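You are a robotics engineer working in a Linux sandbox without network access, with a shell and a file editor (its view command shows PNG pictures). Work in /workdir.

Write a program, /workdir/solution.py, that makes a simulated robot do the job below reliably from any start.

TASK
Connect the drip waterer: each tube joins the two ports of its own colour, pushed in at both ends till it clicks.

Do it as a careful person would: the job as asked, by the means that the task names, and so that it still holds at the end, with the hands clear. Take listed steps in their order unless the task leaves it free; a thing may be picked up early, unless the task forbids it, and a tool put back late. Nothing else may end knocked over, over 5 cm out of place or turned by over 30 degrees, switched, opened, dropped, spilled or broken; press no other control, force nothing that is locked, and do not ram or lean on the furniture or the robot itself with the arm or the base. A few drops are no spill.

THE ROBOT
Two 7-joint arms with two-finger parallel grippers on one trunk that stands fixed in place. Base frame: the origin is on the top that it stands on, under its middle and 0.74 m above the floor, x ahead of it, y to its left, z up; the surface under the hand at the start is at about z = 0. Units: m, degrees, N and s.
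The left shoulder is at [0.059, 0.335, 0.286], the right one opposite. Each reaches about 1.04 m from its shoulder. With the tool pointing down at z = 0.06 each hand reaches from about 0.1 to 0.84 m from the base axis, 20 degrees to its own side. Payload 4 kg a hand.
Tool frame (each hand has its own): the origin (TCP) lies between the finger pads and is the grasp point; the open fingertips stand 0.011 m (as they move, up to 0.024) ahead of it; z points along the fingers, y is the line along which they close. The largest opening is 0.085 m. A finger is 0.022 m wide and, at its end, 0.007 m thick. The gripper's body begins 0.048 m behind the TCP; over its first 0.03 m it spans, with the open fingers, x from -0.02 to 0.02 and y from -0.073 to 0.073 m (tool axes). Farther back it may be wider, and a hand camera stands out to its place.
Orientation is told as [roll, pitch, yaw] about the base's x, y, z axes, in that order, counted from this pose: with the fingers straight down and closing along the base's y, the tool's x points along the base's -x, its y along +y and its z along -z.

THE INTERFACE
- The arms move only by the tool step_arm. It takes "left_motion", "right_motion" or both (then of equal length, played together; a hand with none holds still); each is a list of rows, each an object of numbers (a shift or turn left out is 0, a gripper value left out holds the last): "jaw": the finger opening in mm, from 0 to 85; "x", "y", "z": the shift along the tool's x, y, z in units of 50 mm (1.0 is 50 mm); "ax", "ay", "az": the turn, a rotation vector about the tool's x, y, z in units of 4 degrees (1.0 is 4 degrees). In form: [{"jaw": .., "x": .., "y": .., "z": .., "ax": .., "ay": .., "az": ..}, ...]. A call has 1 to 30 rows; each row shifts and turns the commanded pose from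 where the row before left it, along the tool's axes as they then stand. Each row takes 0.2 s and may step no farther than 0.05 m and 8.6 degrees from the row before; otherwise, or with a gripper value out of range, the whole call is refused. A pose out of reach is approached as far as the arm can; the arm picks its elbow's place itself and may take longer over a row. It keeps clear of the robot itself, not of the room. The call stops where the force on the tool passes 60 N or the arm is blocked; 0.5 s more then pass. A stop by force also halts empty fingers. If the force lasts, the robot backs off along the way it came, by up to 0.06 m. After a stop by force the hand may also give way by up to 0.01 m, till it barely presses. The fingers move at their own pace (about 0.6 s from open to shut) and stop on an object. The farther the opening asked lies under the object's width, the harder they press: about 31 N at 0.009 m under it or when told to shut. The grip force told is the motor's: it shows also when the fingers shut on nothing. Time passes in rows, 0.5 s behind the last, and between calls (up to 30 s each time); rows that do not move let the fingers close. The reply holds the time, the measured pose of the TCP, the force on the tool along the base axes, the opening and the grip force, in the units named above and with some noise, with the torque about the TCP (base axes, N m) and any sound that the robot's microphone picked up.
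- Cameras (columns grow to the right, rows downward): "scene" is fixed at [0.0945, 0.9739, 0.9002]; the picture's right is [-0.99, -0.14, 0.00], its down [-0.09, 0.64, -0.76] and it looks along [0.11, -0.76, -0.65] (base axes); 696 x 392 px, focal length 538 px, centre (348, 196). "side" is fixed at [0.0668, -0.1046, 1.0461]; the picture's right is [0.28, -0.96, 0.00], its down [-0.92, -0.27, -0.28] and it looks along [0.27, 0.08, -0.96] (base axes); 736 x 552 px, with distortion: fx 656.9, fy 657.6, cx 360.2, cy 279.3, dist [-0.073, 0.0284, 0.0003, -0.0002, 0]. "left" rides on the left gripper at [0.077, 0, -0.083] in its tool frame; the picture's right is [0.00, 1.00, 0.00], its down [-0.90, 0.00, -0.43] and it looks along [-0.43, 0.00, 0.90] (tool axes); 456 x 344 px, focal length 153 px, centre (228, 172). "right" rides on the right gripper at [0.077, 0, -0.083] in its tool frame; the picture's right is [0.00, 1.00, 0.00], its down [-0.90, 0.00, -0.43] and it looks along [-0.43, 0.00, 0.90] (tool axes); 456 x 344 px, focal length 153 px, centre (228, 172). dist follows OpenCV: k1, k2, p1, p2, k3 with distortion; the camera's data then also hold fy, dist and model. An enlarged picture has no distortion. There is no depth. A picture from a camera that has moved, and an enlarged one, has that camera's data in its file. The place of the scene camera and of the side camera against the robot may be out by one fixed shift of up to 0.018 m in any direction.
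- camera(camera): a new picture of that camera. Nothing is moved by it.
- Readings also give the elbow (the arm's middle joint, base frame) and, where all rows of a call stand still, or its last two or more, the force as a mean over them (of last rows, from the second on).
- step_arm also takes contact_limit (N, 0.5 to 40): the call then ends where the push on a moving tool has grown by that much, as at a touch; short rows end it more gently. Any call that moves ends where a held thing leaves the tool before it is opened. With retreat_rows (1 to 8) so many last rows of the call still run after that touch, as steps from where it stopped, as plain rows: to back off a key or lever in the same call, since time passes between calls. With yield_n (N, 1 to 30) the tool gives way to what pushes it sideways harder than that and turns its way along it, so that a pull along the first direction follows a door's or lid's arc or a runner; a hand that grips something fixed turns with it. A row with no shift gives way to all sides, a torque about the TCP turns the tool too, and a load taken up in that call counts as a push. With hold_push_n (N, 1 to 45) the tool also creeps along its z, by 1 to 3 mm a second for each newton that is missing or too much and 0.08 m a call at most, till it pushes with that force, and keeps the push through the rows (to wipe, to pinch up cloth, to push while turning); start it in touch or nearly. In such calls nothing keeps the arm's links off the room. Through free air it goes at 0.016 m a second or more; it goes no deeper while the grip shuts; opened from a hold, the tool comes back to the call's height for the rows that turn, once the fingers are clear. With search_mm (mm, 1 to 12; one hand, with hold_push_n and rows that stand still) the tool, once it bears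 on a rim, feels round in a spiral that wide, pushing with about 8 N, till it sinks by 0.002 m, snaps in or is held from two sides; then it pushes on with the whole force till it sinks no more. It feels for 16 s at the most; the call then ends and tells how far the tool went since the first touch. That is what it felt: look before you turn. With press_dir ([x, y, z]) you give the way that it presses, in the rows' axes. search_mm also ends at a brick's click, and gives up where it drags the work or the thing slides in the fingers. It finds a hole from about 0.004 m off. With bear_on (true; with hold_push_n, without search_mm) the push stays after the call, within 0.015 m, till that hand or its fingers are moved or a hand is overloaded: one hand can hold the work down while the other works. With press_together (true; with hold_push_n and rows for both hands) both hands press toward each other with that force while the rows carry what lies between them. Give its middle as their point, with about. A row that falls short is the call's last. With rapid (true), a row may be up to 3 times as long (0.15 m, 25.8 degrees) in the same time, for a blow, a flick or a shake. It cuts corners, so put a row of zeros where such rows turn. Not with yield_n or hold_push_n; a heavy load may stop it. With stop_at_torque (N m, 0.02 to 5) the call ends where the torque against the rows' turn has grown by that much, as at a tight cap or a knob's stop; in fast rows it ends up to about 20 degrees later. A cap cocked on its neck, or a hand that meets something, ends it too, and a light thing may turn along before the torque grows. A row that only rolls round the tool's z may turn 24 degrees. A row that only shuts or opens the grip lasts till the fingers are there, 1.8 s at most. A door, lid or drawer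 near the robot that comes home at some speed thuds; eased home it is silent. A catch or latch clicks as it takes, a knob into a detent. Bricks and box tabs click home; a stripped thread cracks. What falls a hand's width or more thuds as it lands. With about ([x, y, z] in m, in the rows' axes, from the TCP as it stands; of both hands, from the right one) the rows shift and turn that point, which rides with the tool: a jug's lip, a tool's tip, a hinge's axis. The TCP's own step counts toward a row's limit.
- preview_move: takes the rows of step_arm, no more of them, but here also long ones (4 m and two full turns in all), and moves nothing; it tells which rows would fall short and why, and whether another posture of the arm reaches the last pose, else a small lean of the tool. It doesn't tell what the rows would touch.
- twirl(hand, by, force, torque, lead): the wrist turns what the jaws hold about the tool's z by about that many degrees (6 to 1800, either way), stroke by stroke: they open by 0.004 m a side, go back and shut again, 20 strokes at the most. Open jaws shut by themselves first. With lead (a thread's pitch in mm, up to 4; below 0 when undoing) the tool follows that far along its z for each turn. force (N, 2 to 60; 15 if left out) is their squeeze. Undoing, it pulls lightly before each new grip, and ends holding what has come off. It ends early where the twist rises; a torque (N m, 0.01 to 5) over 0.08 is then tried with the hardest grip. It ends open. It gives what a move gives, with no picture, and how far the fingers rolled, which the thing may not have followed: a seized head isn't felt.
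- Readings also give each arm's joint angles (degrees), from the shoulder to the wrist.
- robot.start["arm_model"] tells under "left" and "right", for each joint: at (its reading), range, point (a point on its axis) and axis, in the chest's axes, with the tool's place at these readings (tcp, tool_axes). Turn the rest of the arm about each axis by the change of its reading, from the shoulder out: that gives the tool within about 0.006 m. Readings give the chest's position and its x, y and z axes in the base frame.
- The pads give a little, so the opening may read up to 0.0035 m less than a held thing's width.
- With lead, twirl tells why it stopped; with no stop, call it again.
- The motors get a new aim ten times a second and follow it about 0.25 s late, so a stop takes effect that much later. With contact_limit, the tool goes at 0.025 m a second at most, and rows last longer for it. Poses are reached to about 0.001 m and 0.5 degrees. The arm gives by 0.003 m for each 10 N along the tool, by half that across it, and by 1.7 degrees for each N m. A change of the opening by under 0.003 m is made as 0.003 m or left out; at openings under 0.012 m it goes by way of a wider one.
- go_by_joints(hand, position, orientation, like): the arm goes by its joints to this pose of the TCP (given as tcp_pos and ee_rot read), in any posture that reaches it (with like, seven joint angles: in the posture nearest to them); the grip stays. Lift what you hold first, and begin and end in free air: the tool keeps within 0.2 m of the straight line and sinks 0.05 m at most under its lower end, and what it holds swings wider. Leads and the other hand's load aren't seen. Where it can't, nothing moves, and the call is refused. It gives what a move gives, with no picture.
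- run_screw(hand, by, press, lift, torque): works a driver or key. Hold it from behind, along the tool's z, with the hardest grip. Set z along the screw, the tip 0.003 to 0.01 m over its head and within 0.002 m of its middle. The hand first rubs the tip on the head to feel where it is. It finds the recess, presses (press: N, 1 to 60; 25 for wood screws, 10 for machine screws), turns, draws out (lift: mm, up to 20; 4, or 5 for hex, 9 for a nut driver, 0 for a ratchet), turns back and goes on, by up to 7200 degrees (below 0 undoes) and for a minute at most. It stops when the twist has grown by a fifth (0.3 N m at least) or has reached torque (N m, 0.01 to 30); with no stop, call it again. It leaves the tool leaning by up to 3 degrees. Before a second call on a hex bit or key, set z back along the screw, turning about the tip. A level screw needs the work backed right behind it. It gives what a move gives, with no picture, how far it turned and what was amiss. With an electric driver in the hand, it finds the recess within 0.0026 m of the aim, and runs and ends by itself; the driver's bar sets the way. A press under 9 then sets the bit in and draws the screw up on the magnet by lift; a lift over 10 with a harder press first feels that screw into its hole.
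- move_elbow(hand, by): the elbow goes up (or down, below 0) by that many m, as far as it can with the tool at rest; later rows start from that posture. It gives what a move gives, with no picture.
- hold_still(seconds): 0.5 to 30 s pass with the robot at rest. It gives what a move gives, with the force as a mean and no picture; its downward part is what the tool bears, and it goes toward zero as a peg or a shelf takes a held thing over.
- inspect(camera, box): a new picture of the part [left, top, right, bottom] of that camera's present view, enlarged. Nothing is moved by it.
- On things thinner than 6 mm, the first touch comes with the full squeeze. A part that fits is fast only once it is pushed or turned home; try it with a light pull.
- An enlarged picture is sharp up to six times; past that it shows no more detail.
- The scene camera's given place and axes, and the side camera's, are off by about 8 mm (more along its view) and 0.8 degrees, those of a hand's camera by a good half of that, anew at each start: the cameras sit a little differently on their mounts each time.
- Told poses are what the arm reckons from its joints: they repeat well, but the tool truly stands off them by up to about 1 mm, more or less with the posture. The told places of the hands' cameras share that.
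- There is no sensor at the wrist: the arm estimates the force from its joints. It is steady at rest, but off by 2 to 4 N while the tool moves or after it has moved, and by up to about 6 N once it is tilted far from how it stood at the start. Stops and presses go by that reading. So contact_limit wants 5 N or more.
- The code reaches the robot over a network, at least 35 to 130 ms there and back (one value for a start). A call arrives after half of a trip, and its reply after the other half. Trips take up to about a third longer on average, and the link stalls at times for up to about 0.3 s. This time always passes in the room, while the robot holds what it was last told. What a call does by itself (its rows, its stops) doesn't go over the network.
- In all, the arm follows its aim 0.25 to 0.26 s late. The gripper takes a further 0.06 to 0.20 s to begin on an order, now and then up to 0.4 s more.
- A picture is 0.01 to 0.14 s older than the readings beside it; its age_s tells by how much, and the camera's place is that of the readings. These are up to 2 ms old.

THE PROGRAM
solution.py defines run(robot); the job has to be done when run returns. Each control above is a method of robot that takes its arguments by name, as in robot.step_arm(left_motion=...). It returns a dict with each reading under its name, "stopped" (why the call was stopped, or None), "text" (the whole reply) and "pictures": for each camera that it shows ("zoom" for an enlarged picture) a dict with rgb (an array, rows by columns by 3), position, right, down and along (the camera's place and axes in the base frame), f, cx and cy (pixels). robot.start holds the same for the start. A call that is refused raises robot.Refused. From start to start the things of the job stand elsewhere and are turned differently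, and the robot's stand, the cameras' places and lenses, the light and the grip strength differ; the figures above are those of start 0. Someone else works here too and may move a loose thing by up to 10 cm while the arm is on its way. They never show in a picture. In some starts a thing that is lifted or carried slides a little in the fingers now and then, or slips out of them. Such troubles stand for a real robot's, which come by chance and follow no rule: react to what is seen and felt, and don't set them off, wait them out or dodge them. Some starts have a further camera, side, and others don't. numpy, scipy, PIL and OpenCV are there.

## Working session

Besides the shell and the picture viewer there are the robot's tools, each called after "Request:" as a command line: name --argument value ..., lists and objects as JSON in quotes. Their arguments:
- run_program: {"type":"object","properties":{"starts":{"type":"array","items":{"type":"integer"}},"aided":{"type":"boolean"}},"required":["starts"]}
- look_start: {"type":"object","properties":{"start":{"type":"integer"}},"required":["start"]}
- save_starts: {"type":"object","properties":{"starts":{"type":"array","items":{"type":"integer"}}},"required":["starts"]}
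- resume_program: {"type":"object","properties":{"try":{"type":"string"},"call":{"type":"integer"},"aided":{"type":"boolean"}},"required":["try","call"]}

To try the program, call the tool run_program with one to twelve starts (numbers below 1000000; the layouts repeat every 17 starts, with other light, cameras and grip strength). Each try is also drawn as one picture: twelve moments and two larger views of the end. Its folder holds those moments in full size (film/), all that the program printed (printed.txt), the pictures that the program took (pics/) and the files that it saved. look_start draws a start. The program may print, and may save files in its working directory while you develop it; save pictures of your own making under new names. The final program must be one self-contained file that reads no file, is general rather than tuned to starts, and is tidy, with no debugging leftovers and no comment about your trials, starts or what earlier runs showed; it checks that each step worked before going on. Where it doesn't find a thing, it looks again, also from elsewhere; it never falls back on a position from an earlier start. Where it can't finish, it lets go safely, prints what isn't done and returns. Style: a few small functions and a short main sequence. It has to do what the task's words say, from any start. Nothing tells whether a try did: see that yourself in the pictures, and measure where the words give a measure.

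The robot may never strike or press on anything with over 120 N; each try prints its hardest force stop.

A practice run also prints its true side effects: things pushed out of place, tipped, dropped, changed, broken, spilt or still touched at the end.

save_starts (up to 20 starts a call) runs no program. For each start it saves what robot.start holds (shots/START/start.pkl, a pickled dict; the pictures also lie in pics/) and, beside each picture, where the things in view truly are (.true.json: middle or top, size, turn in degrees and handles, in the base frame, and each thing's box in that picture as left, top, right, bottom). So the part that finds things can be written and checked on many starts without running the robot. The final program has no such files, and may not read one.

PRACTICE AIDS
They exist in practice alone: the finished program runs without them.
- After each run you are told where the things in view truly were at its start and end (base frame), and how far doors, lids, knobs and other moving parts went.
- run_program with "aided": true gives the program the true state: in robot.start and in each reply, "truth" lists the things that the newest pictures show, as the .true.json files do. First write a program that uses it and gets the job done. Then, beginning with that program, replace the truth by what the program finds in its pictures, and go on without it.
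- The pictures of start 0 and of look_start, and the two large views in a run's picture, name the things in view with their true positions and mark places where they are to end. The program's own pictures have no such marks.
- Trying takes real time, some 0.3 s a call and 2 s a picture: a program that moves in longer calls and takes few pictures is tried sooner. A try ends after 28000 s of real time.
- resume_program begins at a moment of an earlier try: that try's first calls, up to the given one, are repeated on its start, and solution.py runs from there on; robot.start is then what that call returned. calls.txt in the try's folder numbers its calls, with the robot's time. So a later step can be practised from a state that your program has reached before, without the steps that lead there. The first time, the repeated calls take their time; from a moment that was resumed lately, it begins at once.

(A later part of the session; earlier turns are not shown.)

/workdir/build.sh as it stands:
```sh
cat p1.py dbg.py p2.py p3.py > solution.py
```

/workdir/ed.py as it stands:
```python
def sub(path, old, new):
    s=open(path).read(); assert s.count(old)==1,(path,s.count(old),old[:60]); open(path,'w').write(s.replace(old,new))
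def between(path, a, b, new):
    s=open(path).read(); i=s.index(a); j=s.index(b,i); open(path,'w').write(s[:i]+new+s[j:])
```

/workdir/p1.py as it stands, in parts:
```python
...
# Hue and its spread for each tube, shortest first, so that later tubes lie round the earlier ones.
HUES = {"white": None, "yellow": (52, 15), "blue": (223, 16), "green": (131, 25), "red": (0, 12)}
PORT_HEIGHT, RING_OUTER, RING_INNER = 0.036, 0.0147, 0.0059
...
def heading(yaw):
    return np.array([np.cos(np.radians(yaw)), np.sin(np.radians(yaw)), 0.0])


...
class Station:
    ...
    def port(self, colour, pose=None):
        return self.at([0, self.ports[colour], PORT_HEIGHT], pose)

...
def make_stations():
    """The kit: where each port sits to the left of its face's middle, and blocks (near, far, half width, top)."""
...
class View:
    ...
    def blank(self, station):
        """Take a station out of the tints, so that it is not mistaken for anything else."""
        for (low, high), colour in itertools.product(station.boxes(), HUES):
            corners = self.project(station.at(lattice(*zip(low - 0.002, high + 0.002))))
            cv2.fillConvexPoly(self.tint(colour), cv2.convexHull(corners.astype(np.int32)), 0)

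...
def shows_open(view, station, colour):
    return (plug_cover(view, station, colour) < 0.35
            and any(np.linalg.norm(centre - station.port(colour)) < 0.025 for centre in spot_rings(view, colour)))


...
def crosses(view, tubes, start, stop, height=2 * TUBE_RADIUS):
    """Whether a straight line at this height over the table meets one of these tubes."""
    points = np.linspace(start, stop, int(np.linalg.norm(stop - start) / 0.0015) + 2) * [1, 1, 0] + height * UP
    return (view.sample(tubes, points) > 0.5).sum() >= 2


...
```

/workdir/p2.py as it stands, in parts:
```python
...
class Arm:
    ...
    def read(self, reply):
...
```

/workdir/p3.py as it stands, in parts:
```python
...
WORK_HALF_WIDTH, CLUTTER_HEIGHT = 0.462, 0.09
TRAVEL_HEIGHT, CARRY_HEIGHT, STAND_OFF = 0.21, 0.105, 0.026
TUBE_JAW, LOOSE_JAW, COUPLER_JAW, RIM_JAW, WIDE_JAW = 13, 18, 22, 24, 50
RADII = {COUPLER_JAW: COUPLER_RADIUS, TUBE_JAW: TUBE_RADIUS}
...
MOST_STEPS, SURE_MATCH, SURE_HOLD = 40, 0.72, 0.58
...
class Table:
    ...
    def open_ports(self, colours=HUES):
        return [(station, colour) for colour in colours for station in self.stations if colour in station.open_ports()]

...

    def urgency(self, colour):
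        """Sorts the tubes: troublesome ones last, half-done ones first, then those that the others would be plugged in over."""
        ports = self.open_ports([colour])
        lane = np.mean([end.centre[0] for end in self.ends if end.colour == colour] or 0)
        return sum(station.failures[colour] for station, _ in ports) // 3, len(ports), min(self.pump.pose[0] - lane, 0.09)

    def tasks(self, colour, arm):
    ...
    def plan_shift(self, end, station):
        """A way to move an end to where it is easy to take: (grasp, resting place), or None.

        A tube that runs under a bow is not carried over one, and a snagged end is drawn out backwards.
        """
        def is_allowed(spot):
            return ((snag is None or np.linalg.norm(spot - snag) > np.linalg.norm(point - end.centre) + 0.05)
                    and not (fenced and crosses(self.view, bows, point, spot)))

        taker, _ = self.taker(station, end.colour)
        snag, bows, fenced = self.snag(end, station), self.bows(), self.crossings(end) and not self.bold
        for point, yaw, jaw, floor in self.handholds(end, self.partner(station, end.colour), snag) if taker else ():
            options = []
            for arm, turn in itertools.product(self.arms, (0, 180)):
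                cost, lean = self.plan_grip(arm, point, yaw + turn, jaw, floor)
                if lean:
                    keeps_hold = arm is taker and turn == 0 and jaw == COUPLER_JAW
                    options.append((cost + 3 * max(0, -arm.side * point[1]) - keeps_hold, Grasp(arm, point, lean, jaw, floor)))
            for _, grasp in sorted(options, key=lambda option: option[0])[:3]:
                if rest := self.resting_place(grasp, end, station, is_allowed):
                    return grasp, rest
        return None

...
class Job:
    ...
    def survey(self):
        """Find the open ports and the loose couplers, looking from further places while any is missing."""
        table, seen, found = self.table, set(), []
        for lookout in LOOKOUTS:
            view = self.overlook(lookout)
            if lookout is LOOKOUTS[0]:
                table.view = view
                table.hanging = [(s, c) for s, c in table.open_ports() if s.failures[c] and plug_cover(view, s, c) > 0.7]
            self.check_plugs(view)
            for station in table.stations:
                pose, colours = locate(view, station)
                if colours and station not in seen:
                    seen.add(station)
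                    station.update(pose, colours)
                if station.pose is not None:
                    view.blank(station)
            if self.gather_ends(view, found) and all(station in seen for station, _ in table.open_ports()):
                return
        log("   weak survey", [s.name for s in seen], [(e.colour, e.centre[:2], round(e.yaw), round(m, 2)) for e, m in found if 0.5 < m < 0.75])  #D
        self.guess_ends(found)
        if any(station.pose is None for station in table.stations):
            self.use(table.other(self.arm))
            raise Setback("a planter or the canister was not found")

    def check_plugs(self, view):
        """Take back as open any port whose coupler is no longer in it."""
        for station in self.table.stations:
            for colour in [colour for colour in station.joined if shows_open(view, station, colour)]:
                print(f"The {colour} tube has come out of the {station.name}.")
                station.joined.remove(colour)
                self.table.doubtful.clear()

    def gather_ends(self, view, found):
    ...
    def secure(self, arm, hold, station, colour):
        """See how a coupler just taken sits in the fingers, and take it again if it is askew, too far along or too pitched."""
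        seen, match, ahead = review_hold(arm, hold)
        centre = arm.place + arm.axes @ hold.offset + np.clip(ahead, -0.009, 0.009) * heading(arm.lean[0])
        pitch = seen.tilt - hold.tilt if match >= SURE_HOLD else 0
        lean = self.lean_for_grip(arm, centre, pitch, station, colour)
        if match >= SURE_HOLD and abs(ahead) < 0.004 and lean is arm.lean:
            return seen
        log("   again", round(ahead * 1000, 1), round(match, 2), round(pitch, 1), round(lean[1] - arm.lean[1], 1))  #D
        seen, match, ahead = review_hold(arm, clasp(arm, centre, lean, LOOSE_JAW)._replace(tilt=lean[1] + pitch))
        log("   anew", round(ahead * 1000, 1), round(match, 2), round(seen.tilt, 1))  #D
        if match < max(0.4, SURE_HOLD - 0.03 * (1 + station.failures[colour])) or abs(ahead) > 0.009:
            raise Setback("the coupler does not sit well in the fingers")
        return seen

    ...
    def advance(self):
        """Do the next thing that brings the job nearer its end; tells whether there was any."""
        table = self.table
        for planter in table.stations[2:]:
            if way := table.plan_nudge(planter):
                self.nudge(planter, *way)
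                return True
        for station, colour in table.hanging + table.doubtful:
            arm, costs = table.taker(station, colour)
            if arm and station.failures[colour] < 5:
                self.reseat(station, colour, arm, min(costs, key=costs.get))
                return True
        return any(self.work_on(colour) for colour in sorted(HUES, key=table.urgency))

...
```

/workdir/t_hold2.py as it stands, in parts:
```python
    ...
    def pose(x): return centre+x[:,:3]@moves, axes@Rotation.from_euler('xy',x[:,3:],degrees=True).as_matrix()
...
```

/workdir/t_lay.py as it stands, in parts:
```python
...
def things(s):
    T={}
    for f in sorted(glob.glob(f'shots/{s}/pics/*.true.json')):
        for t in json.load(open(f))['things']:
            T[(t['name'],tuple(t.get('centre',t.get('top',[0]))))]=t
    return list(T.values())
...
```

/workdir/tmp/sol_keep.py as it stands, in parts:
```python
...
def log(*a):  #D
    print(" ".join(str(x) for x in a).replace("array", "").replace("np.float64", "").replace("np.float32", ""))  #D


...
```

View /workdir/tmp/a.png

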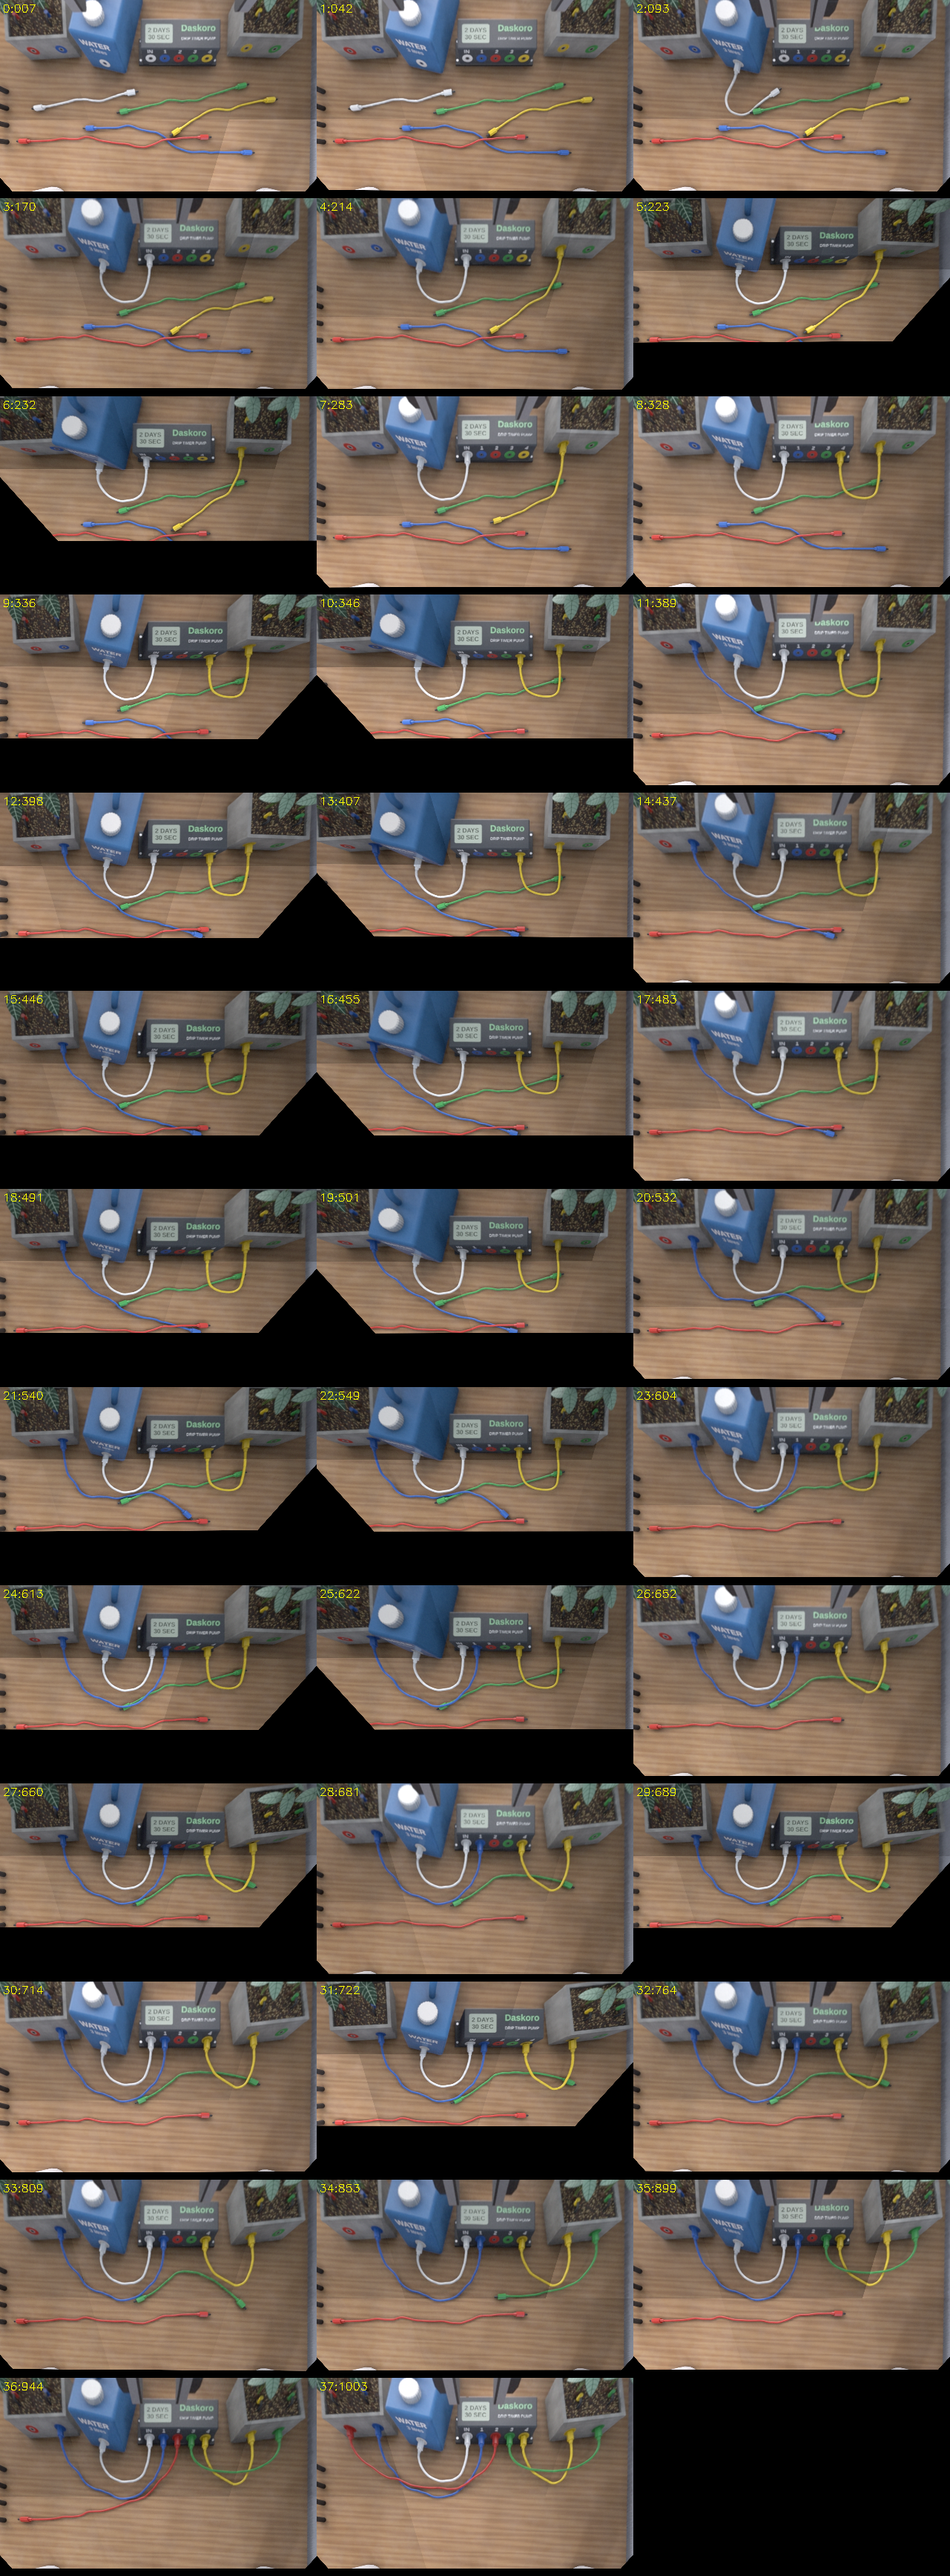

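```bash
cd /workdir && ls shots | tr '\n' ' '; ls shots/204 shots/204/pics; python - <<'E'
import json,glob
f=glob.glob('/workdir/shots/204/pics/*scene*.true.json')+glob.glob('/workdir/shots/204/*scene*.true.json')
print(f); print(open(f[0]).read()[:1500])
E
cat t_lay.py | head -30
```

```text
0 1 10 11 12 13 14 15 16 2 200 201 202 203 204 205 206 207 208 209 210 211 212 213 214 215 216 217 218 219 220 221 222 223 224 225 226 227 228 229 230 231 232 233 234 235 236 237 238 3 4 5 6 7 8 88 9 shots/204:
pics
start.pkl

shots/204/pics:
000_left.json
000_left.png
000_left.true.json
000_right.json
000_right.png
000_right.true.json
000_scene.json
000_scene.png
000_scene.true.json
000_side.json
000_side.png
000_side.true.json
['/workdir/shots/204/pics/000_scene.true.json']
{"time_s": 0.0, "things": [{"name": "red tube", "centre": [0.183, 0.018, 0.003], "corners": [[0.159, -0.24, 0.007], [0.159, -0.24, 0.007], [0.207, 0.277, 0.007], [0.207, 0.277, 0.007]], "top_z": 0.007, "box": [187, 202, 389, 369]}, {"name": "red coupler", "centre": [0.209, 0.297, 0.007], "size": [0.015, 0.015, 0.043], "yaw": -7.0, "tilt": 90, "foot_top_z": [0.0, 0.015], "box": [173, 191, 188, 205]}, {"name": "red coupler", "centre": [0.157, -0.26, 0.007], "size": [0.015, 0.015, 0.043], "yaw": -7.0, "tilt": 90, "foot_top_z": [0.0, 0.015], "box": [387, 366, 397, 375]}, {"name": "blue tube", "centre": [0.265, -0.01, 0.003], "corners": [[0.246, -0.239, 0.007], [0.246, -0.239, 0.007], [0.284, 0.22, 0.007], [0.284, 0.22, 0.007]], "top_z": 0.007, "box": [233, 190, 415, 327]}, {"name": "blue coupler", "centre": [0.286, 0.239, 0.007], "size": [0.015, 0.015, 0.043], "yaw": -7.0, "tilt": 90, "foot_top_z": [0.0, 0.015], "box": [219, 180, 236, 193]}, {"name": "blue coupler", "centre": [0.244, -0.258, 0.007], "size": [0.015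, 0.015, 0.043], "yaw": -7.0, "tilt": 90, "foot_top_z": [0.0, 0.015], "box": [414, 325, 436, 343]}, {"name": "green tube", "centre": [0.349, -0.223, 0.004], "corners": [[0.327, -0.059, 0.007], [0.372, -0.386, 0.007], [0.372, -0.386, 0.007], [0.327, -0.059, 0.007]], "top_z": 0.007, "box": [357, 243, 483, 304]}, {"name": "green coupler", "centre": [0.324, -0.04, 0.007], "size": [0.015, 0.015, 0.043], "yaw": 6.0, "tilt": 90, "foot_top_z": [0.0, 0.015], "box": [338, 234, 359
import json, glob, numpy as np, cv2
import pickle
def things(s):
    T={}
    for f in sorted(glob.glob(f'shots/{s}/pics/*.true.json')):
        for t in json.load(open(f))['things']:
            T[(t['name'],tuple(t.get('centre',t.get('top',[0]))))]=t
    return list(T.values())
if __name__=='__main__':
    for s in range(17):
        print(s, [(t['name'][:10], t['centre'][:2], t.get('yaw')) for t in things(s) if 'tube' not in t['name'] and 'coupler' not in t['name']])
    print([t for t in things(7) if 'tube' not in t['name'] and 'coupler' not in t['name']])
```

```bash
cd /workdir && cat > t_order.py <<'E'
from t_lay import things
import numpy as np
for s in range(17):
    T=things(s)+things(s+204)*0
    pump=[t for t in T if 'pump' in t['name']][0]
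    px=pump['centre'][0]-0.0375
    out=[]
    for c in ['white','yellow','blue','green','red']:
        E=np.unique(np.round([t['centre'][:2] for t in T if t['name']==c+' coupler'],3),axis=0)
        out.append((c,round(px-E[:,0].mean(),3),[tuple(np.round(e,2).tolist()) for e in E[np.argsort(-E[:,1])]]))
    o=lambda cap:''.join(c[0] for c,l,_ in sorted(out,key=lambda r:min(r[1],cap)))
    print(s,round(px,3),o(0.09),o(0.11),o(0.13),' '.join(f"{c[0]}{l:.3f}{e}".replace(' ','').replace('0.','.') for c,l,e in out))
E
python t_order.py
```

```text
Traceback (most recent call last):
  File "/workdir/t_order.py", line 5, in <module>
    pump=[t for t in T if 'pump' in t['name']][0]
         ~~~~~~~~~~~~~~~~~~~~~~~~~~~~~~~~~~~~~^^^
IndexError: list index out of range
```

```bash
cd /workdir && python -c "
from t_lay import things
print([(t['name'],t.get('centre')) for t in things(7) if 'tube' not in t['name'] and 'coupler' not in t['name']])"; grep -h "mount" runs/052*/printed.txt runs/048*/printed.txt | awk '{print $9,$10,$11}' | head -30
```

```text
[('water canister', [0.57, 0.151, 0.083])]
0.479 -0.0554 0.0354]
0.4796 -0.0548 0.06
0.4799 -0.0548 -0.0885]
0.4786 -0.055 -0.091
-0.0552 -0.0423] 25
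0.4793 -0.0553 -0.0332]
-0.0552 -0.1471] 25
-0.0552 -0.0907] 25
-0.0559 -0.0739] 25
0.4796 -0.0556 -0.1649]
0.4787 -0.0554 -0.0149]
0.4799 -0.055 0.001
0.4799 -0.0551 -0.1121]
-0.055 -0.0635] 20
0.4793 -0.055 0.0459]
0.4787 -0.0542 0.0937]
0.4793 -0.0546 0.0993]
0.4786 -0.0542 0.0137]
-0.0548 -0.0596] 25
-0.0549 -0.0198] 20
0.4799 -0.0539 -0.0869]
0.4803 -0.0546 -0.0449]
0.4801 -0.0536 0.0691]
-0.0546 0.1017] 25
-0.0544 0.069 ]
-0.0544 0.0794] 25
0.4786 -0.0554 -0.0603]
0.48 -0.0552 0.0004]
0.48 -0.0551 -0.0499]
-0.0548 0.0219] 20
```

```bash
cd /workdir && sed -i 's/^    pump=.*$//; s/^    px=.*$/    px=0.4795/; s/T=things(s)+things(s+204)\*0/T=things(s)+things(s+204)+things(s+221)/; s/np.round(\[t\[.centre.\]\[:2\] for t in T if t\[.name.\]==c+. coupler.\],3)/np.round([t["centre"][:2] for t in T if t["name"]==c+" coupler"],2)/' t_order.py && python t_order.py
```

```text
0 0.479 ywbgr ywbgr ywbgr w.134[(.29,.37),(.4,.1)] y.074[(.36,-.07),(.45,-.36)] b.214[(.29,.24),(.24,-.26)] g.130[(.32,-.04),(.38,-.41)] r.294[(.21,.3),(.16,-.26)]
1 0.479 wybgr wybgr wybgr w.109[(.36,.4),(.38,.11)] y.120[(.37,-.04),(.35,-.34)] b.130[(.29,.32),(.41,-.14)] g.169[(.34,.06),(.28,-.3)] r.259[(.22,.28),(.22,-.28)]
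2 0.479 gbwyr gbwyr gbwyr w.094[(.38,.32),(.39,.03)] y.099[(.38,-.06),(.38,-.37)] b.064[(.42,.21),(.41,-.29)] g.034[(.43,.14),(.46,-.23)] r.194[(.34,.4),(.23,-.15)]
3 0.479 wybgr wybgr wybgr w.140[(.32,.39),(.36,.1)] y.140[(.3,-.06),(.38,-.35)] b.190[(.29,.32),(.29,-.18)] g.149[(.32,.03),(.34,-.34)] r.259[(.23,.35),(.21,-.21)]
4 0.479 ybwgr ybwgr ybwgr w.120[(.38,.38),(.34,.1)] y.064[(.42,.03),(.41,-.28)] b.089[(.33,.32),(.45,-.16)] g.134[(.3,-.04),(.39,-.4)] r.244[(.22,.27),(.25,-.29)]
5 0.479 gwybr gwybr gwybr w.079[(.37,.4),(.43,.11)] y.134[(.36,-.06),(.33,-.36)] b.179[(.32,.15),(.28,-.34)] g.060[(.43,-.01),(.41,-.38)] r.269[(.2,.24),(.22,-.32)]
6 0.479 ywbgr ywbgr ywbgr w.074[(.41,.22),(.4,-.07)] y.044[(.42,.02),(.45,-.29)] b.184[(.33,.36),(.26,-.14)] g.144[(.34,-.01),(.33,-.38)] r.290[(.2,.29),(.18,-.26)]
7 0.479 gywbr gywbr gybwr w.174[(.31,.3),(.3,.01)] y.089[(.39,-.06),(.39,-.37)] b.114[(.42,.39),(.31,-.1)] g.053[(.42,.1),(.43,-.26),(.43,-.27)] r.290[(.14,.33),(.24,-.22)]
8 0.479 wybgr wygbr wygbr w.084[(.36,.23),(.43,-.05)] y.099[(.41,-.04),(.35,-.34)] b.219[(.26,.18),(.26,-.32)] g.099[(.32,.03),(.44,-.32)] r.219[(.22,.41),(.3,-.14)]
9 0.479 ywbgr ywbgr ywbgr w.074[(.43,.31),(.38,.02)] y.025[(.43,-.12),(.48,-.42)] b.204[(.29,.35),(.26,-.15)] g.150[(.3,-.03),(.36,-.39)] r.263[(.25,.23),(.2,-.32),(.2,-.33)]
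10 0.479 wybgr ygwbr ygwbr w.114[(.35,.3),(.38,.01)] y.094[(.36,-.09),(.41,-.4)] b.184[(.29,.3),(.3,-.2)] g.104[(.43,.06),(.32,-.29)] r.229[(.24,.4),(.26,-.16)]
11 0.479 ygwbr ygbwr ygbwr w.120[(.35,.39),(.37,.1)] y.020[(.44,.08),(.48,-.23)] b.104[(.33,.26),(.42,-.23)] g.049[(.41,-.05),(.45,-.42)] r.269[(.18,.36),(.24,-.2)]
12 0.479 wybgr gwybr gwybr w.104[(.35,.37),(.4,.08)] y.149[(.28,-.05),(.38,-.34)] b.224[(.29,.21),(.22,-.27)] g.099[(.34,.11),(.42,-.25)] r.224[(.25,.42),(.26,-.14)]
13 0.479 wybgr wybgr wybgr w.094[(.4,.31),(.37,.02)] y.104[(.43,-.09),(.32,-.38)] b.150[(.35,.26),(.31,-.24)] g.179[(.32,.04),(.28,-.33)] r.214[(.28,.37),(.25,-.19)]
14 0.479 wybgr wbygr wbygr w.049[(.41,.41),(.45,.12)] y.109[(.42,-.06),(.32,-.35)] b.104[(.31,.3),(.44,-.18)] g.189[(.32,.1),(.26,-.26)] r.244[(.23,.21),(.24,-.35)]
15 0.479 wybgr ygwbr ygwbr w.124[(.36,.35),(.35,.06)] y.099[(.38,-.03),(.38,-.34)] b.234[(.21,.18),(.28,-.32)] g.099[(.44,-.03),(.32,-.37)] r.214[(.3,.41),(.23,-.14)]
16 0.479 ywbgr ywbgr ygwbr w.234[(.31,.24),(.18,-.02)] y.039[(.45,.01),(.43,-.3)] b.240[(.21,.23),(.27,-.26)] g.114[(.33,-.07),(.4,-.43)] r.249[(.27,.35),(.19,-.2)]
```

```bash
cd /workdir && cat > t_order.py <<'E'
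from t_lay import things
import numpy as np, glob, re, itertools, cv2
exec(open('p1.py').read().replace('log(','(lambda *a:0)('))
C=list(HUES); LEN=dict(white=.31,yellow=.33,blue=.52,green=.39,red=.58)
def stations(s):
    S=make_stations(); S[0].pose=np.array([0.4795,-0.055,0])
    for d in sorted(glob.glob('runs/0[345]*_start*'))[::-1]:
        if int(d.split('start')[1])%17!=s: continue
        t=open(d+'/printed.txt').read()
        got=[re.search(st.name+r' at \[(.*?)\] was None',t) for st in S[1:]]
        if all(got):
            for st,g in zip(S[1:],got): st.pose=np.array(g.group(1).split(),float)
            return S
def bow(S,c):
    a,b=[st for st in S if c in st.ports]
    A,B=a.port(c)[:2],b.port(c)[:2]; t=np.linspace(0,1,40)[:,None]
    for k in np.arange(0.02,0.4,0.004):
        P=(1-t)**3*A+3*(1-t)**2*t*(A-k*heading(a.pose[2])[:2])+3*(1-t)*t*t*(B-k*heading(b.pose[2])[:2])+t**3*B
        if np.linalg.norm(np.diff(P,axis=0),axis=1).sum()>LEN[c]: break
    return P
for s in range(17):
    T=things(s)+things(s+204)+things(s+221); S=stations(s)
    E={c:np.unique(np.round([t['centre'][:2] for t in T if t['name']==c+' coupler'],2),axis=0) for c in C}
    for c in C: E[c]=E[c][[np.argmin(E[c][:,1]),np.argmax(E[c][:,1])]]
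    cov={(i,j):sum(cv2.pointPolygonTest((bow(S,i)*1000).astype(np.float32),tuple(e*1000),True)>-22 for e in E[j]) for i in C for j in C if i!=j}
    cost=lambda o:sum(cov[i,j] for i,j in itertools.combinations(o,2))
    inv=lambda o:sum(C.index(i)>C.index(j) for i,j in itertools.combinations(o,2))
    lane=lambda cap:sorted(C,key=lambda c:min(0.4795-E[c][:,0].mean(),cap))
    near=lambda cap:sorted(C,key=lambda c:min(0.4795-E[c][:,0].max(),cap))
    best=min(itertools.permutations(C),key=lambda o:cost(o)+0.01*inv(o))
    f=lambda o:''.join(c[0] for c in o)+str(cost(o))
    print(s,f(lane(.09)),f(lane(.11)),f(near(.08)),f(best),[f"{i[0]}>{j[0]}{v}" for (i,j),v in cov.items() if v], [round(0.4795-bow(S,c)[:,0].min(),2) for c in C])
E
python t_order.py | sed 's/np.float64//g'
```

```text
Traceback (most recent call last):
  File "/workdir/t_order.py", line 3, in <module>
    exec(open('p1.py').read().replace('log(','(lambda *a:0)('))
    ~~~~^^^^^^^^^^^^^^^^^^^^^^^^^^^^^^^^^^^^^^^^^^^^^^^^^^^^^^^
  File "<string>", line 487
    coarse, fine = (cv2.GaussianBlur(np.(lambda *a:0)(view.rgb + 20), (0, 0), blur) for blur in (1.5, 1.0))
                                        ^
SyntaxError: invalid syntax
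```

```bash
cd /workdir && sed -i "s/^exec(open('p1.py').*$/log=lambda *a:0; exec(open('p1.py').read())/" t_order.py && python t_order.py | sed 's/np.float64//g' | tr -d "'()"
```

```text
0 ywbgr0 ywbgr0 ywbgr0 wybgr0 [b>w1, r>w1] [0.11, 0.13, 0.19, 0.11, 0.18]
1 wybgr3 wybgr3 bwygr3 gwbyr1 [w>g1, y>b1, b>w1, b>g1, g>b1, r>w1, r>y1, r>g1] [0.13, 0.16, 0.19, 0.17, 0.17]
2 gbwyr1 gbwyr1 gbwyr1 ygwbr0 [w>g1, b>w1, b>g1, r>w2, r>b1, r>g1] [0.12, 0.11, 0.19, 0.12, 0.17]
3 wybgr1 wybgr1 wybgr1 wygbr0 [b>w1, b>g1, r>w1, r>g1] [0.13, 0.14, 0.16, 0.14, 0.15]
4 ybwgr2 ybwgr2 bywgr2 ywbgr1 [w>y1, y>b1, b>w1, b>y1, g>y1, g>b1, r>w1, r>y1, r>b1] [0.15, 0.14, 0.21, 0.13, 0.2]
5 gwybr0 gwybr0 wgybr0 wygbr0 [b>w1, b>g1, r>w1, r>b1, r>g1] [0.12, 0.15, 0.21, 0.15, 0.19]
6 ywbgr0 ywbgr0 ywbgr0 ywbgr0 [w>y1, b>w1, b>y1, g>y1, r>w1, r>y1] [0.14, 0.14, 0.18, 0.13, 0.16]
7 gywbr1 gywbr1 gbwyr1 ybgwr1 [w>g1, b>g1, g>b1, r>g1] [0.14, 0.1, 0.18, 0.15, 0.16]
8 wybgr1 wygbr0 gwybr0 wygbr0 [b>g1, r>w2, r>y1, r>g1] [0.13, 0.13, 0.17, 0.12, 0.17]
9 ywbgr0 ywbgr0 ywbgr0 wybgr0 [b>w1, g>y1, r>w2] [0.13, 0.14, 0.18, 0.14, 0.18]
10 wybgr2 ygwbr0 gywbr0 ygwbr0 [w>g1, b>w1, b>g1, r>w2, r>g1] [0.12, 0.13, 0.18, 0.11, 0.16]
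11 ygwbr2 ygbwr3 ygbwr3 ywbgr1 [w>y1, y>b1, b>w1, b>y1, g>y1, g>b1, r>w1, r>y1, r>b1, r>g1] [0.11, 0.13, 0.18, 0.13, 0.16]
12 wybgr3 gwybr0 gwybr0 gwybr0 [w>g1, y>g1, b>w1, b>g1, r>w1, r>g1] [0.13, 0.13, 0.17, 0.12, 0.15]
13 wybgr1 wybgr1 ywbgr1 wybgr1 [b>w1, b>g1, g>y1, g>b1, r>w1] [0.15, 0.16, 0.15, 0.15, 0.14]
14 wybgr2 wbygr1 wbygr1 wbygr1 [y>b1, b>w1, b>g1, g>b1, r>w1, r>y1, r>g1] [0.12, 0.15, 0.18, 0.14, 0.16]
15 wybgr1 ygwbr0 gwybr0 wygbr0 [b>w1, b>g1, r>w1, r>y1, r>g1] [0.13, 0.16, 0.16, 0.17, 0.14]
16 ywbgr0 ywbgr0 ygwbr0 ywbgr0 [w>y1, b>y1, r>y1] [0.15, 0.11, 0.15, 0.11, 0.14]
```

```bash
cd /workdir && cat >> t_order.py <<'E'
    def inside(c,p,wide,deep):
        a,b=[st.port(c)[:2] for st in S if c in st.ports]
        half=np.linalg.norm(a-b)/2; u=(a-b)/(2*half); d=p-(a+b)/2
        return np.hypot(d@u/(half+wide),(d[0]*u[1]-d[1]*u[0])/deep)<1
    out=[]
    for wide,deep in (0.03,0.16),(0.04,0.17),(0.04,0.19),(0.05,0.16):
        cv={(i,j):sum(inside(i,e,wide,deep) for e in E[j]) for i,j in cov}
        out.append(f(min(itertools.permutations(C),key=lambda o:sum(cv[p] for p in itertools.combinations(o,2)))))
    print('      ->',*out)
E
python t_order.py | tr -d "'()" | cut -c1-42 | paste - - 
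```

```text
0 ywbgr0 ywbgr0 ywbgr0 wybgr0 [b>w1, r>w1]	      -> wybgr0 wybgr0 wybgr0 wybgr0
1 wybgr3 wybgr3 bwygr3 gwbyr1 [w>g1, y>b1,	      -> gwbyr1 gwbyr1 gwbyr1 gwbyr1
2 gbwyr1 gbwyr1 gbwyr1 ygwbr0 [w>g1, b>w1,	      -> gwybr0 gwybr0 gwbyr0 gwybr0
3 wybgr1 wybgr1 wybgr1 wygbr0 [b>w1, b>g1,	      -> wybgr1 wybgr1 wybgr1 wybgr1
4 ybwgr2 ybwgr2 bywgr2 ywbgr1 [w>y1, y>b1,	      -> ywbgr1 ywbgr1 ywbgr1 ywbgr1
5 gwybr0 gwybr0 wgybr0 wygbr0 [b>w1, b>g1,	      -> wygbr0 wygbr0 wygbr0 ygwbr0
6 ywbgr0 ywbgr0 ywbgr0 ywbgr0 [w>y1, b>w1,	      -> ywbgr0 ywbgr0 ywbgr0 ywbgr0
7 gywbr1 gywbr1 gbwyr1 ybgwr1 [w>g1, b>g1,	      -> ygwbr1 ygwbr1 ygwbr1 ygwbr1
8 wybgr1 wygbr0 gwybr0 wygbr0 [b>g1, r>w2,	      -> wybgr1 wybgr1 wybgr1 wybgr1
9 ywbgr0 ywbgr0 ywbgr0 wybgr0 [b>w1, g>y1,	      -> wybgr0 wybgr0 wybgr0 wybgr0
10 wybgr2 ygwbr0 gywbr0 ygwbr0 [w>g1, b>w1	      -> ygwbr0 ygwbr0 ygwbr0 ygwbr0
11 ygwbr2 ygbwr3 ygbwr3 ywbgr1 [w>y1, y>b1	      -> ywbgr1 ywbgr1 ywbgr1 ywbgr1
12 wybgr3 gwybr0 gwybr0 gwybr0 [w>g1, y>g1	      -> gwybr0 gwybr0 ygwbr1 gwybr0
13 wybgr1 wybgr1 ywbgr1 wybgr1 [b>w1, b>g1	      -> ybgwr2 ybgwr2 wybgr1 ybgwr2
14 wybgr2 wbygr1 wbygr1 wbygr1 [y>b1, b>w1	      -> wbygr1 wbygr1 gwbyr1 wbygr1
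15 wybgr1 ygwbr0 gwybr0 wygbr0 [b>w1, b>g1	      -> wygbr0 wygbr0 wygbr0 wygbr0
16 ywbgr0 ywbgr0 ygwbr0 ywbgr0 [w>y1, b>y1	      -> ywbgr0 ywbgr0 ywbgr0 ywbgr0
```

```bash
cd /workdir && cat > e1_tmp.py <<'E'
from ed import *
sub('p1.py','''HUES = {"white": None, "yellow": (52, 15), "blue": (223, 16), "green": (131, 25), "red": (0, 12)}''',
 '''HUES = {"white": None, "yellow": (52, 15), "green": (131, 25), "blue": (223, 16), "red": (0, 12)}''')
sub('p3.py','''TRAVEL_HEIGHT, CARRY_HEIGHT, STAND_OFF = 0.21, 0.105, 0.026
''','''TRAVEL_HEIGHT, CARRY_HEIGHT, STAND_OFF, BOW_DEPTH = 0.21, 0.105, 0.026, 0.165
''')
sub('p3.py','''    def urgency(self, colour):
        """Sorts the tubes: troublesome ones last, half-done ones first, then those that the others would be plugged in over."""
        ports = self.open_ports([colour])
        lane = np.mean([end.centre[0] for end in self.ends if end.colour == colour] or 0)
        return sum(station.failures[colour] for station, _ in ports) // 3, len(ports), min(self.pump.pose[0] - lane, 0.09)
''','''    def will_cover(self, colour, point):
        """Whether a point is likely to lie within the bow that this tube will make between its ports."""
        ports = np.array([station.port(colour) for station in self.stations if colour in station.ports])
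        back, aside, _ = point - ports.mean(0)
        return np.hypot(back / BOW_DEPTH, aside / (np.ptp(ports[:, 1]) / 2 + 0.035)) < 1

    def order(self):
        """The unfinished tubes: troublesome ones last, half-done ones first, and else so that their bows cover the fewest loose ends."""
        def covered(order):
            return sum(covers[pair] for pair in itertools.combinations(order, 2))

        def urgency(colour):
            ports = self.open_ports([colour])
            return sum(station.failures[colour] for station, _ in ports) // 3, len(ports)

        colours = [colour for colour in HUES if self.open_ports([colour])]
        covers = Counter((colour, end.colour) for colour in colours for end in self.ends if self.will_cover(colour, end.centre))
        return sorted(min(itertools.permutations(colours), key=covered), key=urgency)
''')
sub('p3.py','''for colour in sorted(HUES, key=table.urgency))''','''for colour in table.order())''')
sub('p3.py','''        A tube that runs under a bow is not carried over one, and a snagged end is drawn out backwards.
        """
        def is_allowed(spot):
            return ((snag is None or np.linalg.norm(spot - snag) > np.linalg.norm(point - end.centre) + 0.05)
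                    and not (fenced and crosses(self.view, bows, point, spot)))
''','''        A tube that runs under a bow is not carried over one or close up to one, and a snagged end is drawn out backwards.
        """
        def is_allowed(spot):
            beyond = spot + 0.03 * (spot - point) / (np.linalg.norm(spot - point) + 0.001)
            return ((snag is None or np.linalg.norm(spot - snag) > np.linalg.norm(point - end.centre) + 0.05)
                    and not (fenced and crosses(self.view, bows, point, beyond)))
''')
sub('p3.py','''            self.check_plugs(view)
            for station in table.stations:''','''            for station in table.stations:''')
sub('p3.py','''                if station.pose is not None:
                    view.blank(station)
''','''                if station.pose is not None:
                    self.check_plugs(view, station)
                    view.blank(station)
''')
sub('p3.py','''    def check_plugs(self, view):
        """Take back as open any port whose coupler is no longer in it."""
        for station in self.table.stations:
            for colour in [colour for colour in station.joined if shows_open(view, station, colour)]:
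                print(f"The {colour} tube has come out of the {station.name}.")
                station.joined.remove(colour)
                self.table.doubtful.clear()
''','''    def check_plugs(self, view, station):
        """Take back as open any port whose coupler is no longer in it."""
        for colour in [colour for colour in station.joined if shows_open(view, station, colour)]:
            print(f"The {colour} tube has come out of the {station.name}.")
            station.joined.remove(colour)
            self.table.doubtful.clear()
''')
sub('p3.py','''        if match < max(0.4, SURE_HOLD - 0.03 * (1 + station.failures[colour])) or abs(ahead) > 0.009:
''','''        as_expected = abs(ahead) < 0.004 and abs(seen.tilt - lean[1] - pitch) < 5
        if match < (0.4 if as_expected else SURE_HOLD - 0.03) or abs(ahead) > 0.009:
''')
E
python e1_tmp.py && sh build.sh && python t_lint.py; grep -h "anew" runs/04*/printed.txt runs/05*/printed.txt | awk '{print $2,$3}' | sort -k2 -n | head -12
```

```text
unused def run
unused globals []
write-only attrs ['goal']
imports []
wide 572 241
wide 1046 156
wide 1153 148
wide 1330 147
wide 1406 228
153 functions
-3.2 0.47
17.3 0.49
-2.7 0.51
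10.4 0.66
5.0 0.72
2.6 0.75
-0.8 0.76
-0.7 0.78
-0.3 0.85
2.8 0.86
0.9 0.88
```

```bash
cd /workdir && cat > e1_tmp.py <<'E'
from ed import *
sub('p3.py','''        if match < (0.4 if as_expected else SURE_HOLD - 0.03) or abs(ahead) > 0.009:
''','''        if match < (0.4 if as_expected or station.failures[colour] >= 3 else SURE_HOLD - 0.03) or abs(ahead) > 0.009:
''')
E
python e1_tmp.py && sh build.sh && python -c "import ast;ast.parse(open('solution.py').read())"
```

```text
(no output)
```

Request:
run_program --starts '[256,240,258,259,260,262,265,266,250,268,269,270]'

```text
start 256: the program ran to its end; ended at 839 s after 580 calls; force stops 0; side effects: none; picture: runs/058_start256/film.png
truly, at the start (base frame, m): red tube middle [0.222, -0.002, 0.003]; red coupler middle [0.22, 0.277, 0.007], turned -2.0 degrees; red coupler middle [0.224, -0.282, 0.007], turned -2.0 degrees; blue tube middle [0.314, 0.079, 0.005]; blue coupler middle [0.286, 0.325, 0.007], turned -9.0 degrees; blue coupler middle [0.412, -0.14, 0.008], turned 134.0 degrees; green tube middle [0.305, -0.12, 0.004]; green coupler middle [0.336, 0.062, 0.007], turned -7.0 degrees; green coupler middle [0.275, -0.302, 0.007], turned -9.0 degrees; yellow tube middle [0.359, -0.189, 0.004]; yellow coupler middle [0.369, -0.035, 0.007], turned -17.0 degrees; yellow coupler middle [0.348, -0.343, 0.007], turned -7.0 degrees; white tube middle [0.368, 0.257, 0.004]; white coupler middle [0.357, 0.401, 0.007], turned 3.0 degrees; white coupler middle [0.378, 0.113, 0.007], turned 3.0 degrees; water canister middle [0.593, 0.15, 0.083], turned -87.0 degrees
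truly, at the end (base frame, m): red tube middle [0.361, 0.139, 0.017]; red coupler middle [0.461, 0.35, 0.036], turned -78.0 degrees; red coupler middle [0.469, -0.055, 0.035], turned -7.0 degrees; blue tube middle [0.362, 0.116, 0.015]; blue coupler middle [0.477, 0.271, 0.036], turned 106.0 degrees; blue coupler middle [0.469, -0.015, 0.036], turned 104.0 degrees; green tube middle [0.362, -0.194, 0.02]; green coupler middle [0.469, -0.095, 0.036], turned -156.0 degrees; green coupler middle [0.415, -0.313, 0.036], turned -109.0 degrees; yellow tube middle [0.375, -0.179, 0.02]; yellow coupler middle [0.469, -0.135, 0.036], turned -172.0 degrees; yellow coupler middle [0.439, -0.237, 0.036], turned -98.0 degrees; white tube middle [0.395, 0.076, 0.025]; white coupler middle [0.467, 0.143, 0.036], turned -99.0 degrees; white coupler middle [0.469, 0.025, 0.036], turned 0.0 degrees
                                                                                                                                                                                                                                                                                                                                                                                                                                                                                                                                                                                                                                                                                                                                                                                                                                                                                                                                                                                                                                                                                                                                                                                                                                                                                                                                                                                                                                                                                                                                                              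                                                                                                                                                                                                                                                                                                                                                                                                                                                                                                                                                                                                                                                                                                                                                                                                                                                                                                                                                                                           
Every tube has clicked home at both ends.

start 240: the program ran to its end; ended at 931 s after 611 calls; force stops 0; side effects: none; picture: runs/058_start240/film.png
truly, at the start (base frame, m): red tube middle [0.286, 0.124, 0.003]; red coupler middle [0.341, 0.398, 0.007], turned -13.0 degrees; red coupler middle [0.231, -0.15, 0.007], turned -13.0 degrees; blue tube middle [0.414, -0.04, 0.003]; blue coupler middle [0.418, 0.209, 0.007], turned -3.0 degrees; blue coupler middle [0.409, -0.29, 0.007], turned -3.0 degrees; green tube middle [0.443, -0.046, 0.004]; green coupler middle [0.43, 0.138, 0.007], turned 3.0 degrees; green coupler middle [0.457, -0.23, 0.007], turned 3.0 degrees; yellow tube middle [0.378, -0.216, 0.004]; yellow coupler middle [0.375, -0.061, 0.007], turned 0.0 degrees; yellow coupler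 middle [0.382, -0.37, 0.007], turned 0.0 degrees; white tube middle [0.383, 0.171, 0.004]; white coupler middle [0.379, 0.315, 0.007], turned 0.0 degrees; white coupler middle [0.386, 0.027, 0.007], turned 0.0 degrees; silver dragon planter middle [0.629, -0.247, 0.077], turned -103.0 degrees
truly, at the end (base frame, m): red tube middle [0.364, 0.145, 0.016]; red coupler middle [0.461, 0.355, 0.036], turned 106.0 degrees; red coupler middle [0.469, -0.055, 0.035], turned 7.0 degrees; blue tube middle [0.358, 0.128, 0.013]; blue coupler middle [0.465, 0.275, 0.036], turned -90.0 degrees; blue coupler middle [0.469, -0.015, 0.036], turned 14.0 degrees; green tube middle [0.432, -0.213, 0.021]; green coupler middle [0.469, -0.095, 0.036], turned -88.0 degrees; green coupler middle [0.55, -0.304, 0.036], turned -86.0 degrees; yellow tube middle [0.437, -0.203, 0.024]; yellow coupler middle [0.469, -0.135, 0.036], turned 163.0 degrees; yellow coupler middle [0.548, -0.224, 0.036], turned -76.0 degrees; white tube middle [0.404, 0.092, 0.029]; white coupler middle [0.482, 0.158, 0.037], turned -93.0 degrees; white coupler middle [0.469, 0.025, 0.036], turned 2.0 degrees
                                                                                                                                                                                                                                                                                                                                                                                                                                                                                                                                                                                                                                                                                                                                                                                                                                                                                                                                                                                                                                                                                                                                                                                                                                                          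                                                                                                                                                                                                                                                                                                                                                                                                                                                                                                                                                                                                                                                                                                                                                                                                                                                                                                                                                                                                                                                                                                                                                                                                                                                                                               
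Every tube has clicked home at both ends.

start 258: the program ran to its end; ended at 781 s after 524 calls; force stops 0; side effects: none; picture: runs/058_start258/film.png
truly, at the start (base frame, m): red tube middle [0.218, 0.072, 0.003]; red coupler middle [0.229, 0.352, 0.007], turned -4.0 degrees; red coupler middle [0.207, -0.207, 0.007], turned -4.0 degrees; blue tube middle [0.287, 0.074, 0.003]; blue coupler middle [0.287, 0.324, 0.007], turned -2.0 degrees; blue coupler middle [0.287, -0.175, 0.007], turned -2.0 degrees; green tube middle [0.326, -0.155, 0.004]; green coupler middle [0.319, 0.029, 0.007], turned 8.0 degrees; green coupler middle [0.337, -0.339, 0.007], turned 3.0 degrees; yellow tube middle [0.342, -0.202, 0.006]; yellow coupler middle [0.297, -0.055, 0.008], turned 98.0 degrees; yellow coupler middle [0.381, -0.351, 0.007], turned 11.0 degrees; white tube middle [0.342, 0.243, 0.004]; white coupler middle [0.32, 0.386, 0.007], turned 8.0 degrees; white coupler middle [0.364, 0.1, 0.007], turned 7.0 degrees; silver dragon planter middle [0.547, -0.295, 0.077], turned -101.0 degrees
truly, at the end (base frame, m): red tube middle [0.394, 0.133, 0.015]; red coupler middle [0.535, 0.332, 0.036], turned -75.0 degrees; red coupler middle [0.469, -0.055, 0.036], turned -24.0 degrees; blue tube middle [0.405, 0.127, 0.015]; blue coupler middle [0.56, 0.256, 0.036], turned 107.0 degrees; blue coupler middle [0.469, -0.015, 0.035], turned -9.0 degrees; green tube middle [0.387, -0.207, 0.017]; green coupler middle [0.469, -0.095, 0.036], turned -174.0 degrees; green coupler middle [0.465, -0.32, 0.036], turned -93.0 degrees; yellow tube middle [0.395, -0.193, 0.021]; yellow coupler middle [0.469, -0.135, 0.035], turned -179.0 degrees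; yellow coupler middle [0.48, -0.241, 0.036], turned -89.0 degrees; white tube middle [0.405, 0.077, 0.024]; white coupler middle [0.489, 0.134, 0.036], turned -102.0 degrees; white coupler middle [0.469, 0.025, 0.036], turned -6.0 degrees
                                                                                                                                                                                                                                                                                                                                                                                                                                                                                                                                                                                                                                                                                                                                                                                                                                                                                                                                                                                                                                                                                                                                                                                                                                                                                                                                                                                                                                                                                                                                                                                                                                                                                                                                                                                                                                                                                                                                                                                                                                                                                                                                                                                                                                               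                                                                                                                                                                                                                                                                                                          
Every tube has clicked home at both ends.

start 259: the program ran to its end; ended at 887 s after 596 calls; force stops 0; side effects: none; picture: runs/058_start259/film.png
truly, at the start (base frame, m): red tube middle [0.235, -0.008, 0.003]; red coupler middle [0.217, 0.271, 0.007], turned 2.0 degrees; red coupler middle [0.252, -0.287, 0.007], turned 1.0 degrees; blue tube middle [0.395, 0.083, 0.006]; blue coupler middle [0.329, 0.317, 0.008], turned 117.0 degrees; blue coupler middle [0.447, -0.156, 0.008], turned 112.0 degrees; green tube middle [0.347, -0.22, 0.004]; green coupler middle [0.305, -0.041, 0.007], turned 12.0 degrees; green coupler middle [0.391, -0.4, 0.007], turned 12.0 degrees; yellow tube middle [0.412, -0.128, 0.004]; yellow coupler middle [0.417, 0.026, 0.007], turned 1.0 degrees; yellow coupler middle [0.408, -0.282, 0.007], turned -1.0 degrees; white tube middle [0.366, 0.242, 0.004]; white coupler middle [0.384, 0.383, 0.007], turned 0.0 degrees; white coupler middle [0.335, 0.102, 0.007], turned -9.0 degrees; silver dragon planter middle [0.544, -0.293, 0.077], turned -90.0 degrees
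truly, at the end (base frame, m): red tube middle [0.337, 0.132, 0.015]; red coupler middle [0.409, 0.351, 0.036], turned -76.0 degrees; red coupler middle [0.469, -0.055, 0.035], turned -4.0 degrees; blue tube middle [0.359, 0.091, 0.021]; blue coupler middle [0.431, 0.274, 0.036], turned -80.0 degrees; blue coupler middle [0.469, -0.015, 0.036], turned 43.0 degrees; green tube middle [0.391, -0.216, 0.026]; green coupler middle [0.469, -0.095, 0.035], turned 176.0 degrees; green coupler middle [0.468, -0.333, 0.036], turned -91.0 degrees; yellow tube middle [0.396, -0.186, 0.019]; yellow coupler middle [0.469, -0.135, 0.036], turned -91.0 degrees; yellow coupler middle [0.468, -0.253, 0.036], turned 87.0 degrees; white tube middle [0.378, 0.079, 0.027]; white coupler middle [0.429, 0.15, 0.036], turned -93.0 degrees; white coupler middle [0.469, 0.025, 0.036], turned 82.0 degrees
                                                                                                                                                                                                                                                                                                                                                                                                                                                                                                                                                                                                                                                                                                                                                                                                                                                                                                                                                                                                                                                                                                                                                                                                                                                                                                                                                                                                                                                                                                                                                                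                                                                                                                                                                                                                                                                                                                                                                                                                                                                                                                                                                                                                                                                                                                                                                                                                                                                                                                                                                                         
Every tube has clicked home at both ends.

start 260: the program ran to its end; ended at 804 s after 533 calls; force stops 0; side effects: none; picture: runs/058_start260/film.png
truly, at the start (base frame, m): red tube middle [0.205, -0.037, 0.003]; red coupler middle [0.195, 0.243, 0.007], turned 0.0 degrees; red coupler middle [0.215, -0.316, 0.007], turned 0.0 degrees; blue tube middle [0.296, -0.095, 0.003]; blue coupler middle [0.317, 0.154, 0.007], turned -7.0 degrees; blue coupler middle [0.275, -0.344, 0.007], turned -7.0 degrees; green tube middle [0.418, -0.192, 0.004]; green coupler middle [0.428, -0.007, 0.007], turned -4.0 degrees; green coupler middle [0.41, -0.376, 0.007], turned -4.0 degrees; yellow tube middle [0.344, -0.208, 0.004]; yellow coupler middle [0.359, -0.055, 0.007], turned -7.0 degrees; yellow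 coupler middle [0.328, -0.362, 0.007], turned -7.0 degrees; white tube middle [0.404, 0.254, 0.004]; white coupler middle [0.372, 0.395, 0.007], turned 11.0 degrees; white coupler middle [0.434, 0.113, 0.007], turned 11.0 degrees; silver dragon planter middle [0.536, -0.286, 0.077], turned -105.0 degrees
truly, at the end (base frame, m): red tube middle [0.345, 0.144, 0.016]; red coupler middle [0.418, 0.352, 0.035], turned -174.0 degrees; red coupler middle [0.469, -0.055, 0.036], turned -10.0 degrees; blue tube middle [0.337, 0.112, 0.013]; blue coupler middle [0.414, 0.272, 0.036], turned -96.0 degrees; blue coupler middle [0.469, -0.015, 0.036], turned 85.0 degrees; green tube middle [0.377, -0.196, 0.018]; green coupler middle [0.469, -0.095, 0.036], turned -101.0 degrees; green coupler middle [0.453, -0.305, 0.036], turned -107.0 degrees; yellow tube middle [0.391, -0.184, 0.022]; yellow coupler middle [0.469, -0.135, 0.036], turned -137.0 degrees; yellow coupler middle [0.473, -0.228, 0.036], turned -93.0 degrees; white tube middle [0.404, 0.083, 0.024]; white coupler middle [0.485, 0.146, 0.036], turned -98.0 degrees; white coupler middle [0.469, 0.025, 0.035], turned 0.0 degrees
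                                                                                                                                                                                                                                                                                                                                                                                                                                                                                                                                                                                                                                                                                                                                                                                                                                                                                                                                                                                                                                                                                                                                                                                                                                                                                                                                                                                                                                                                                                                                                                                                                                                                                                                                                                                                                                                                                                                                                                                                                                                                                                                                                                                                                                                                                                                                                                                                                                                                                                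                                                         
Every tube has clicked home at both ends.

start 262: the program ran to its end; ended at 958 s after 587 calls; force stops 0; side effects: none; picture: runs/058_start262/film.png
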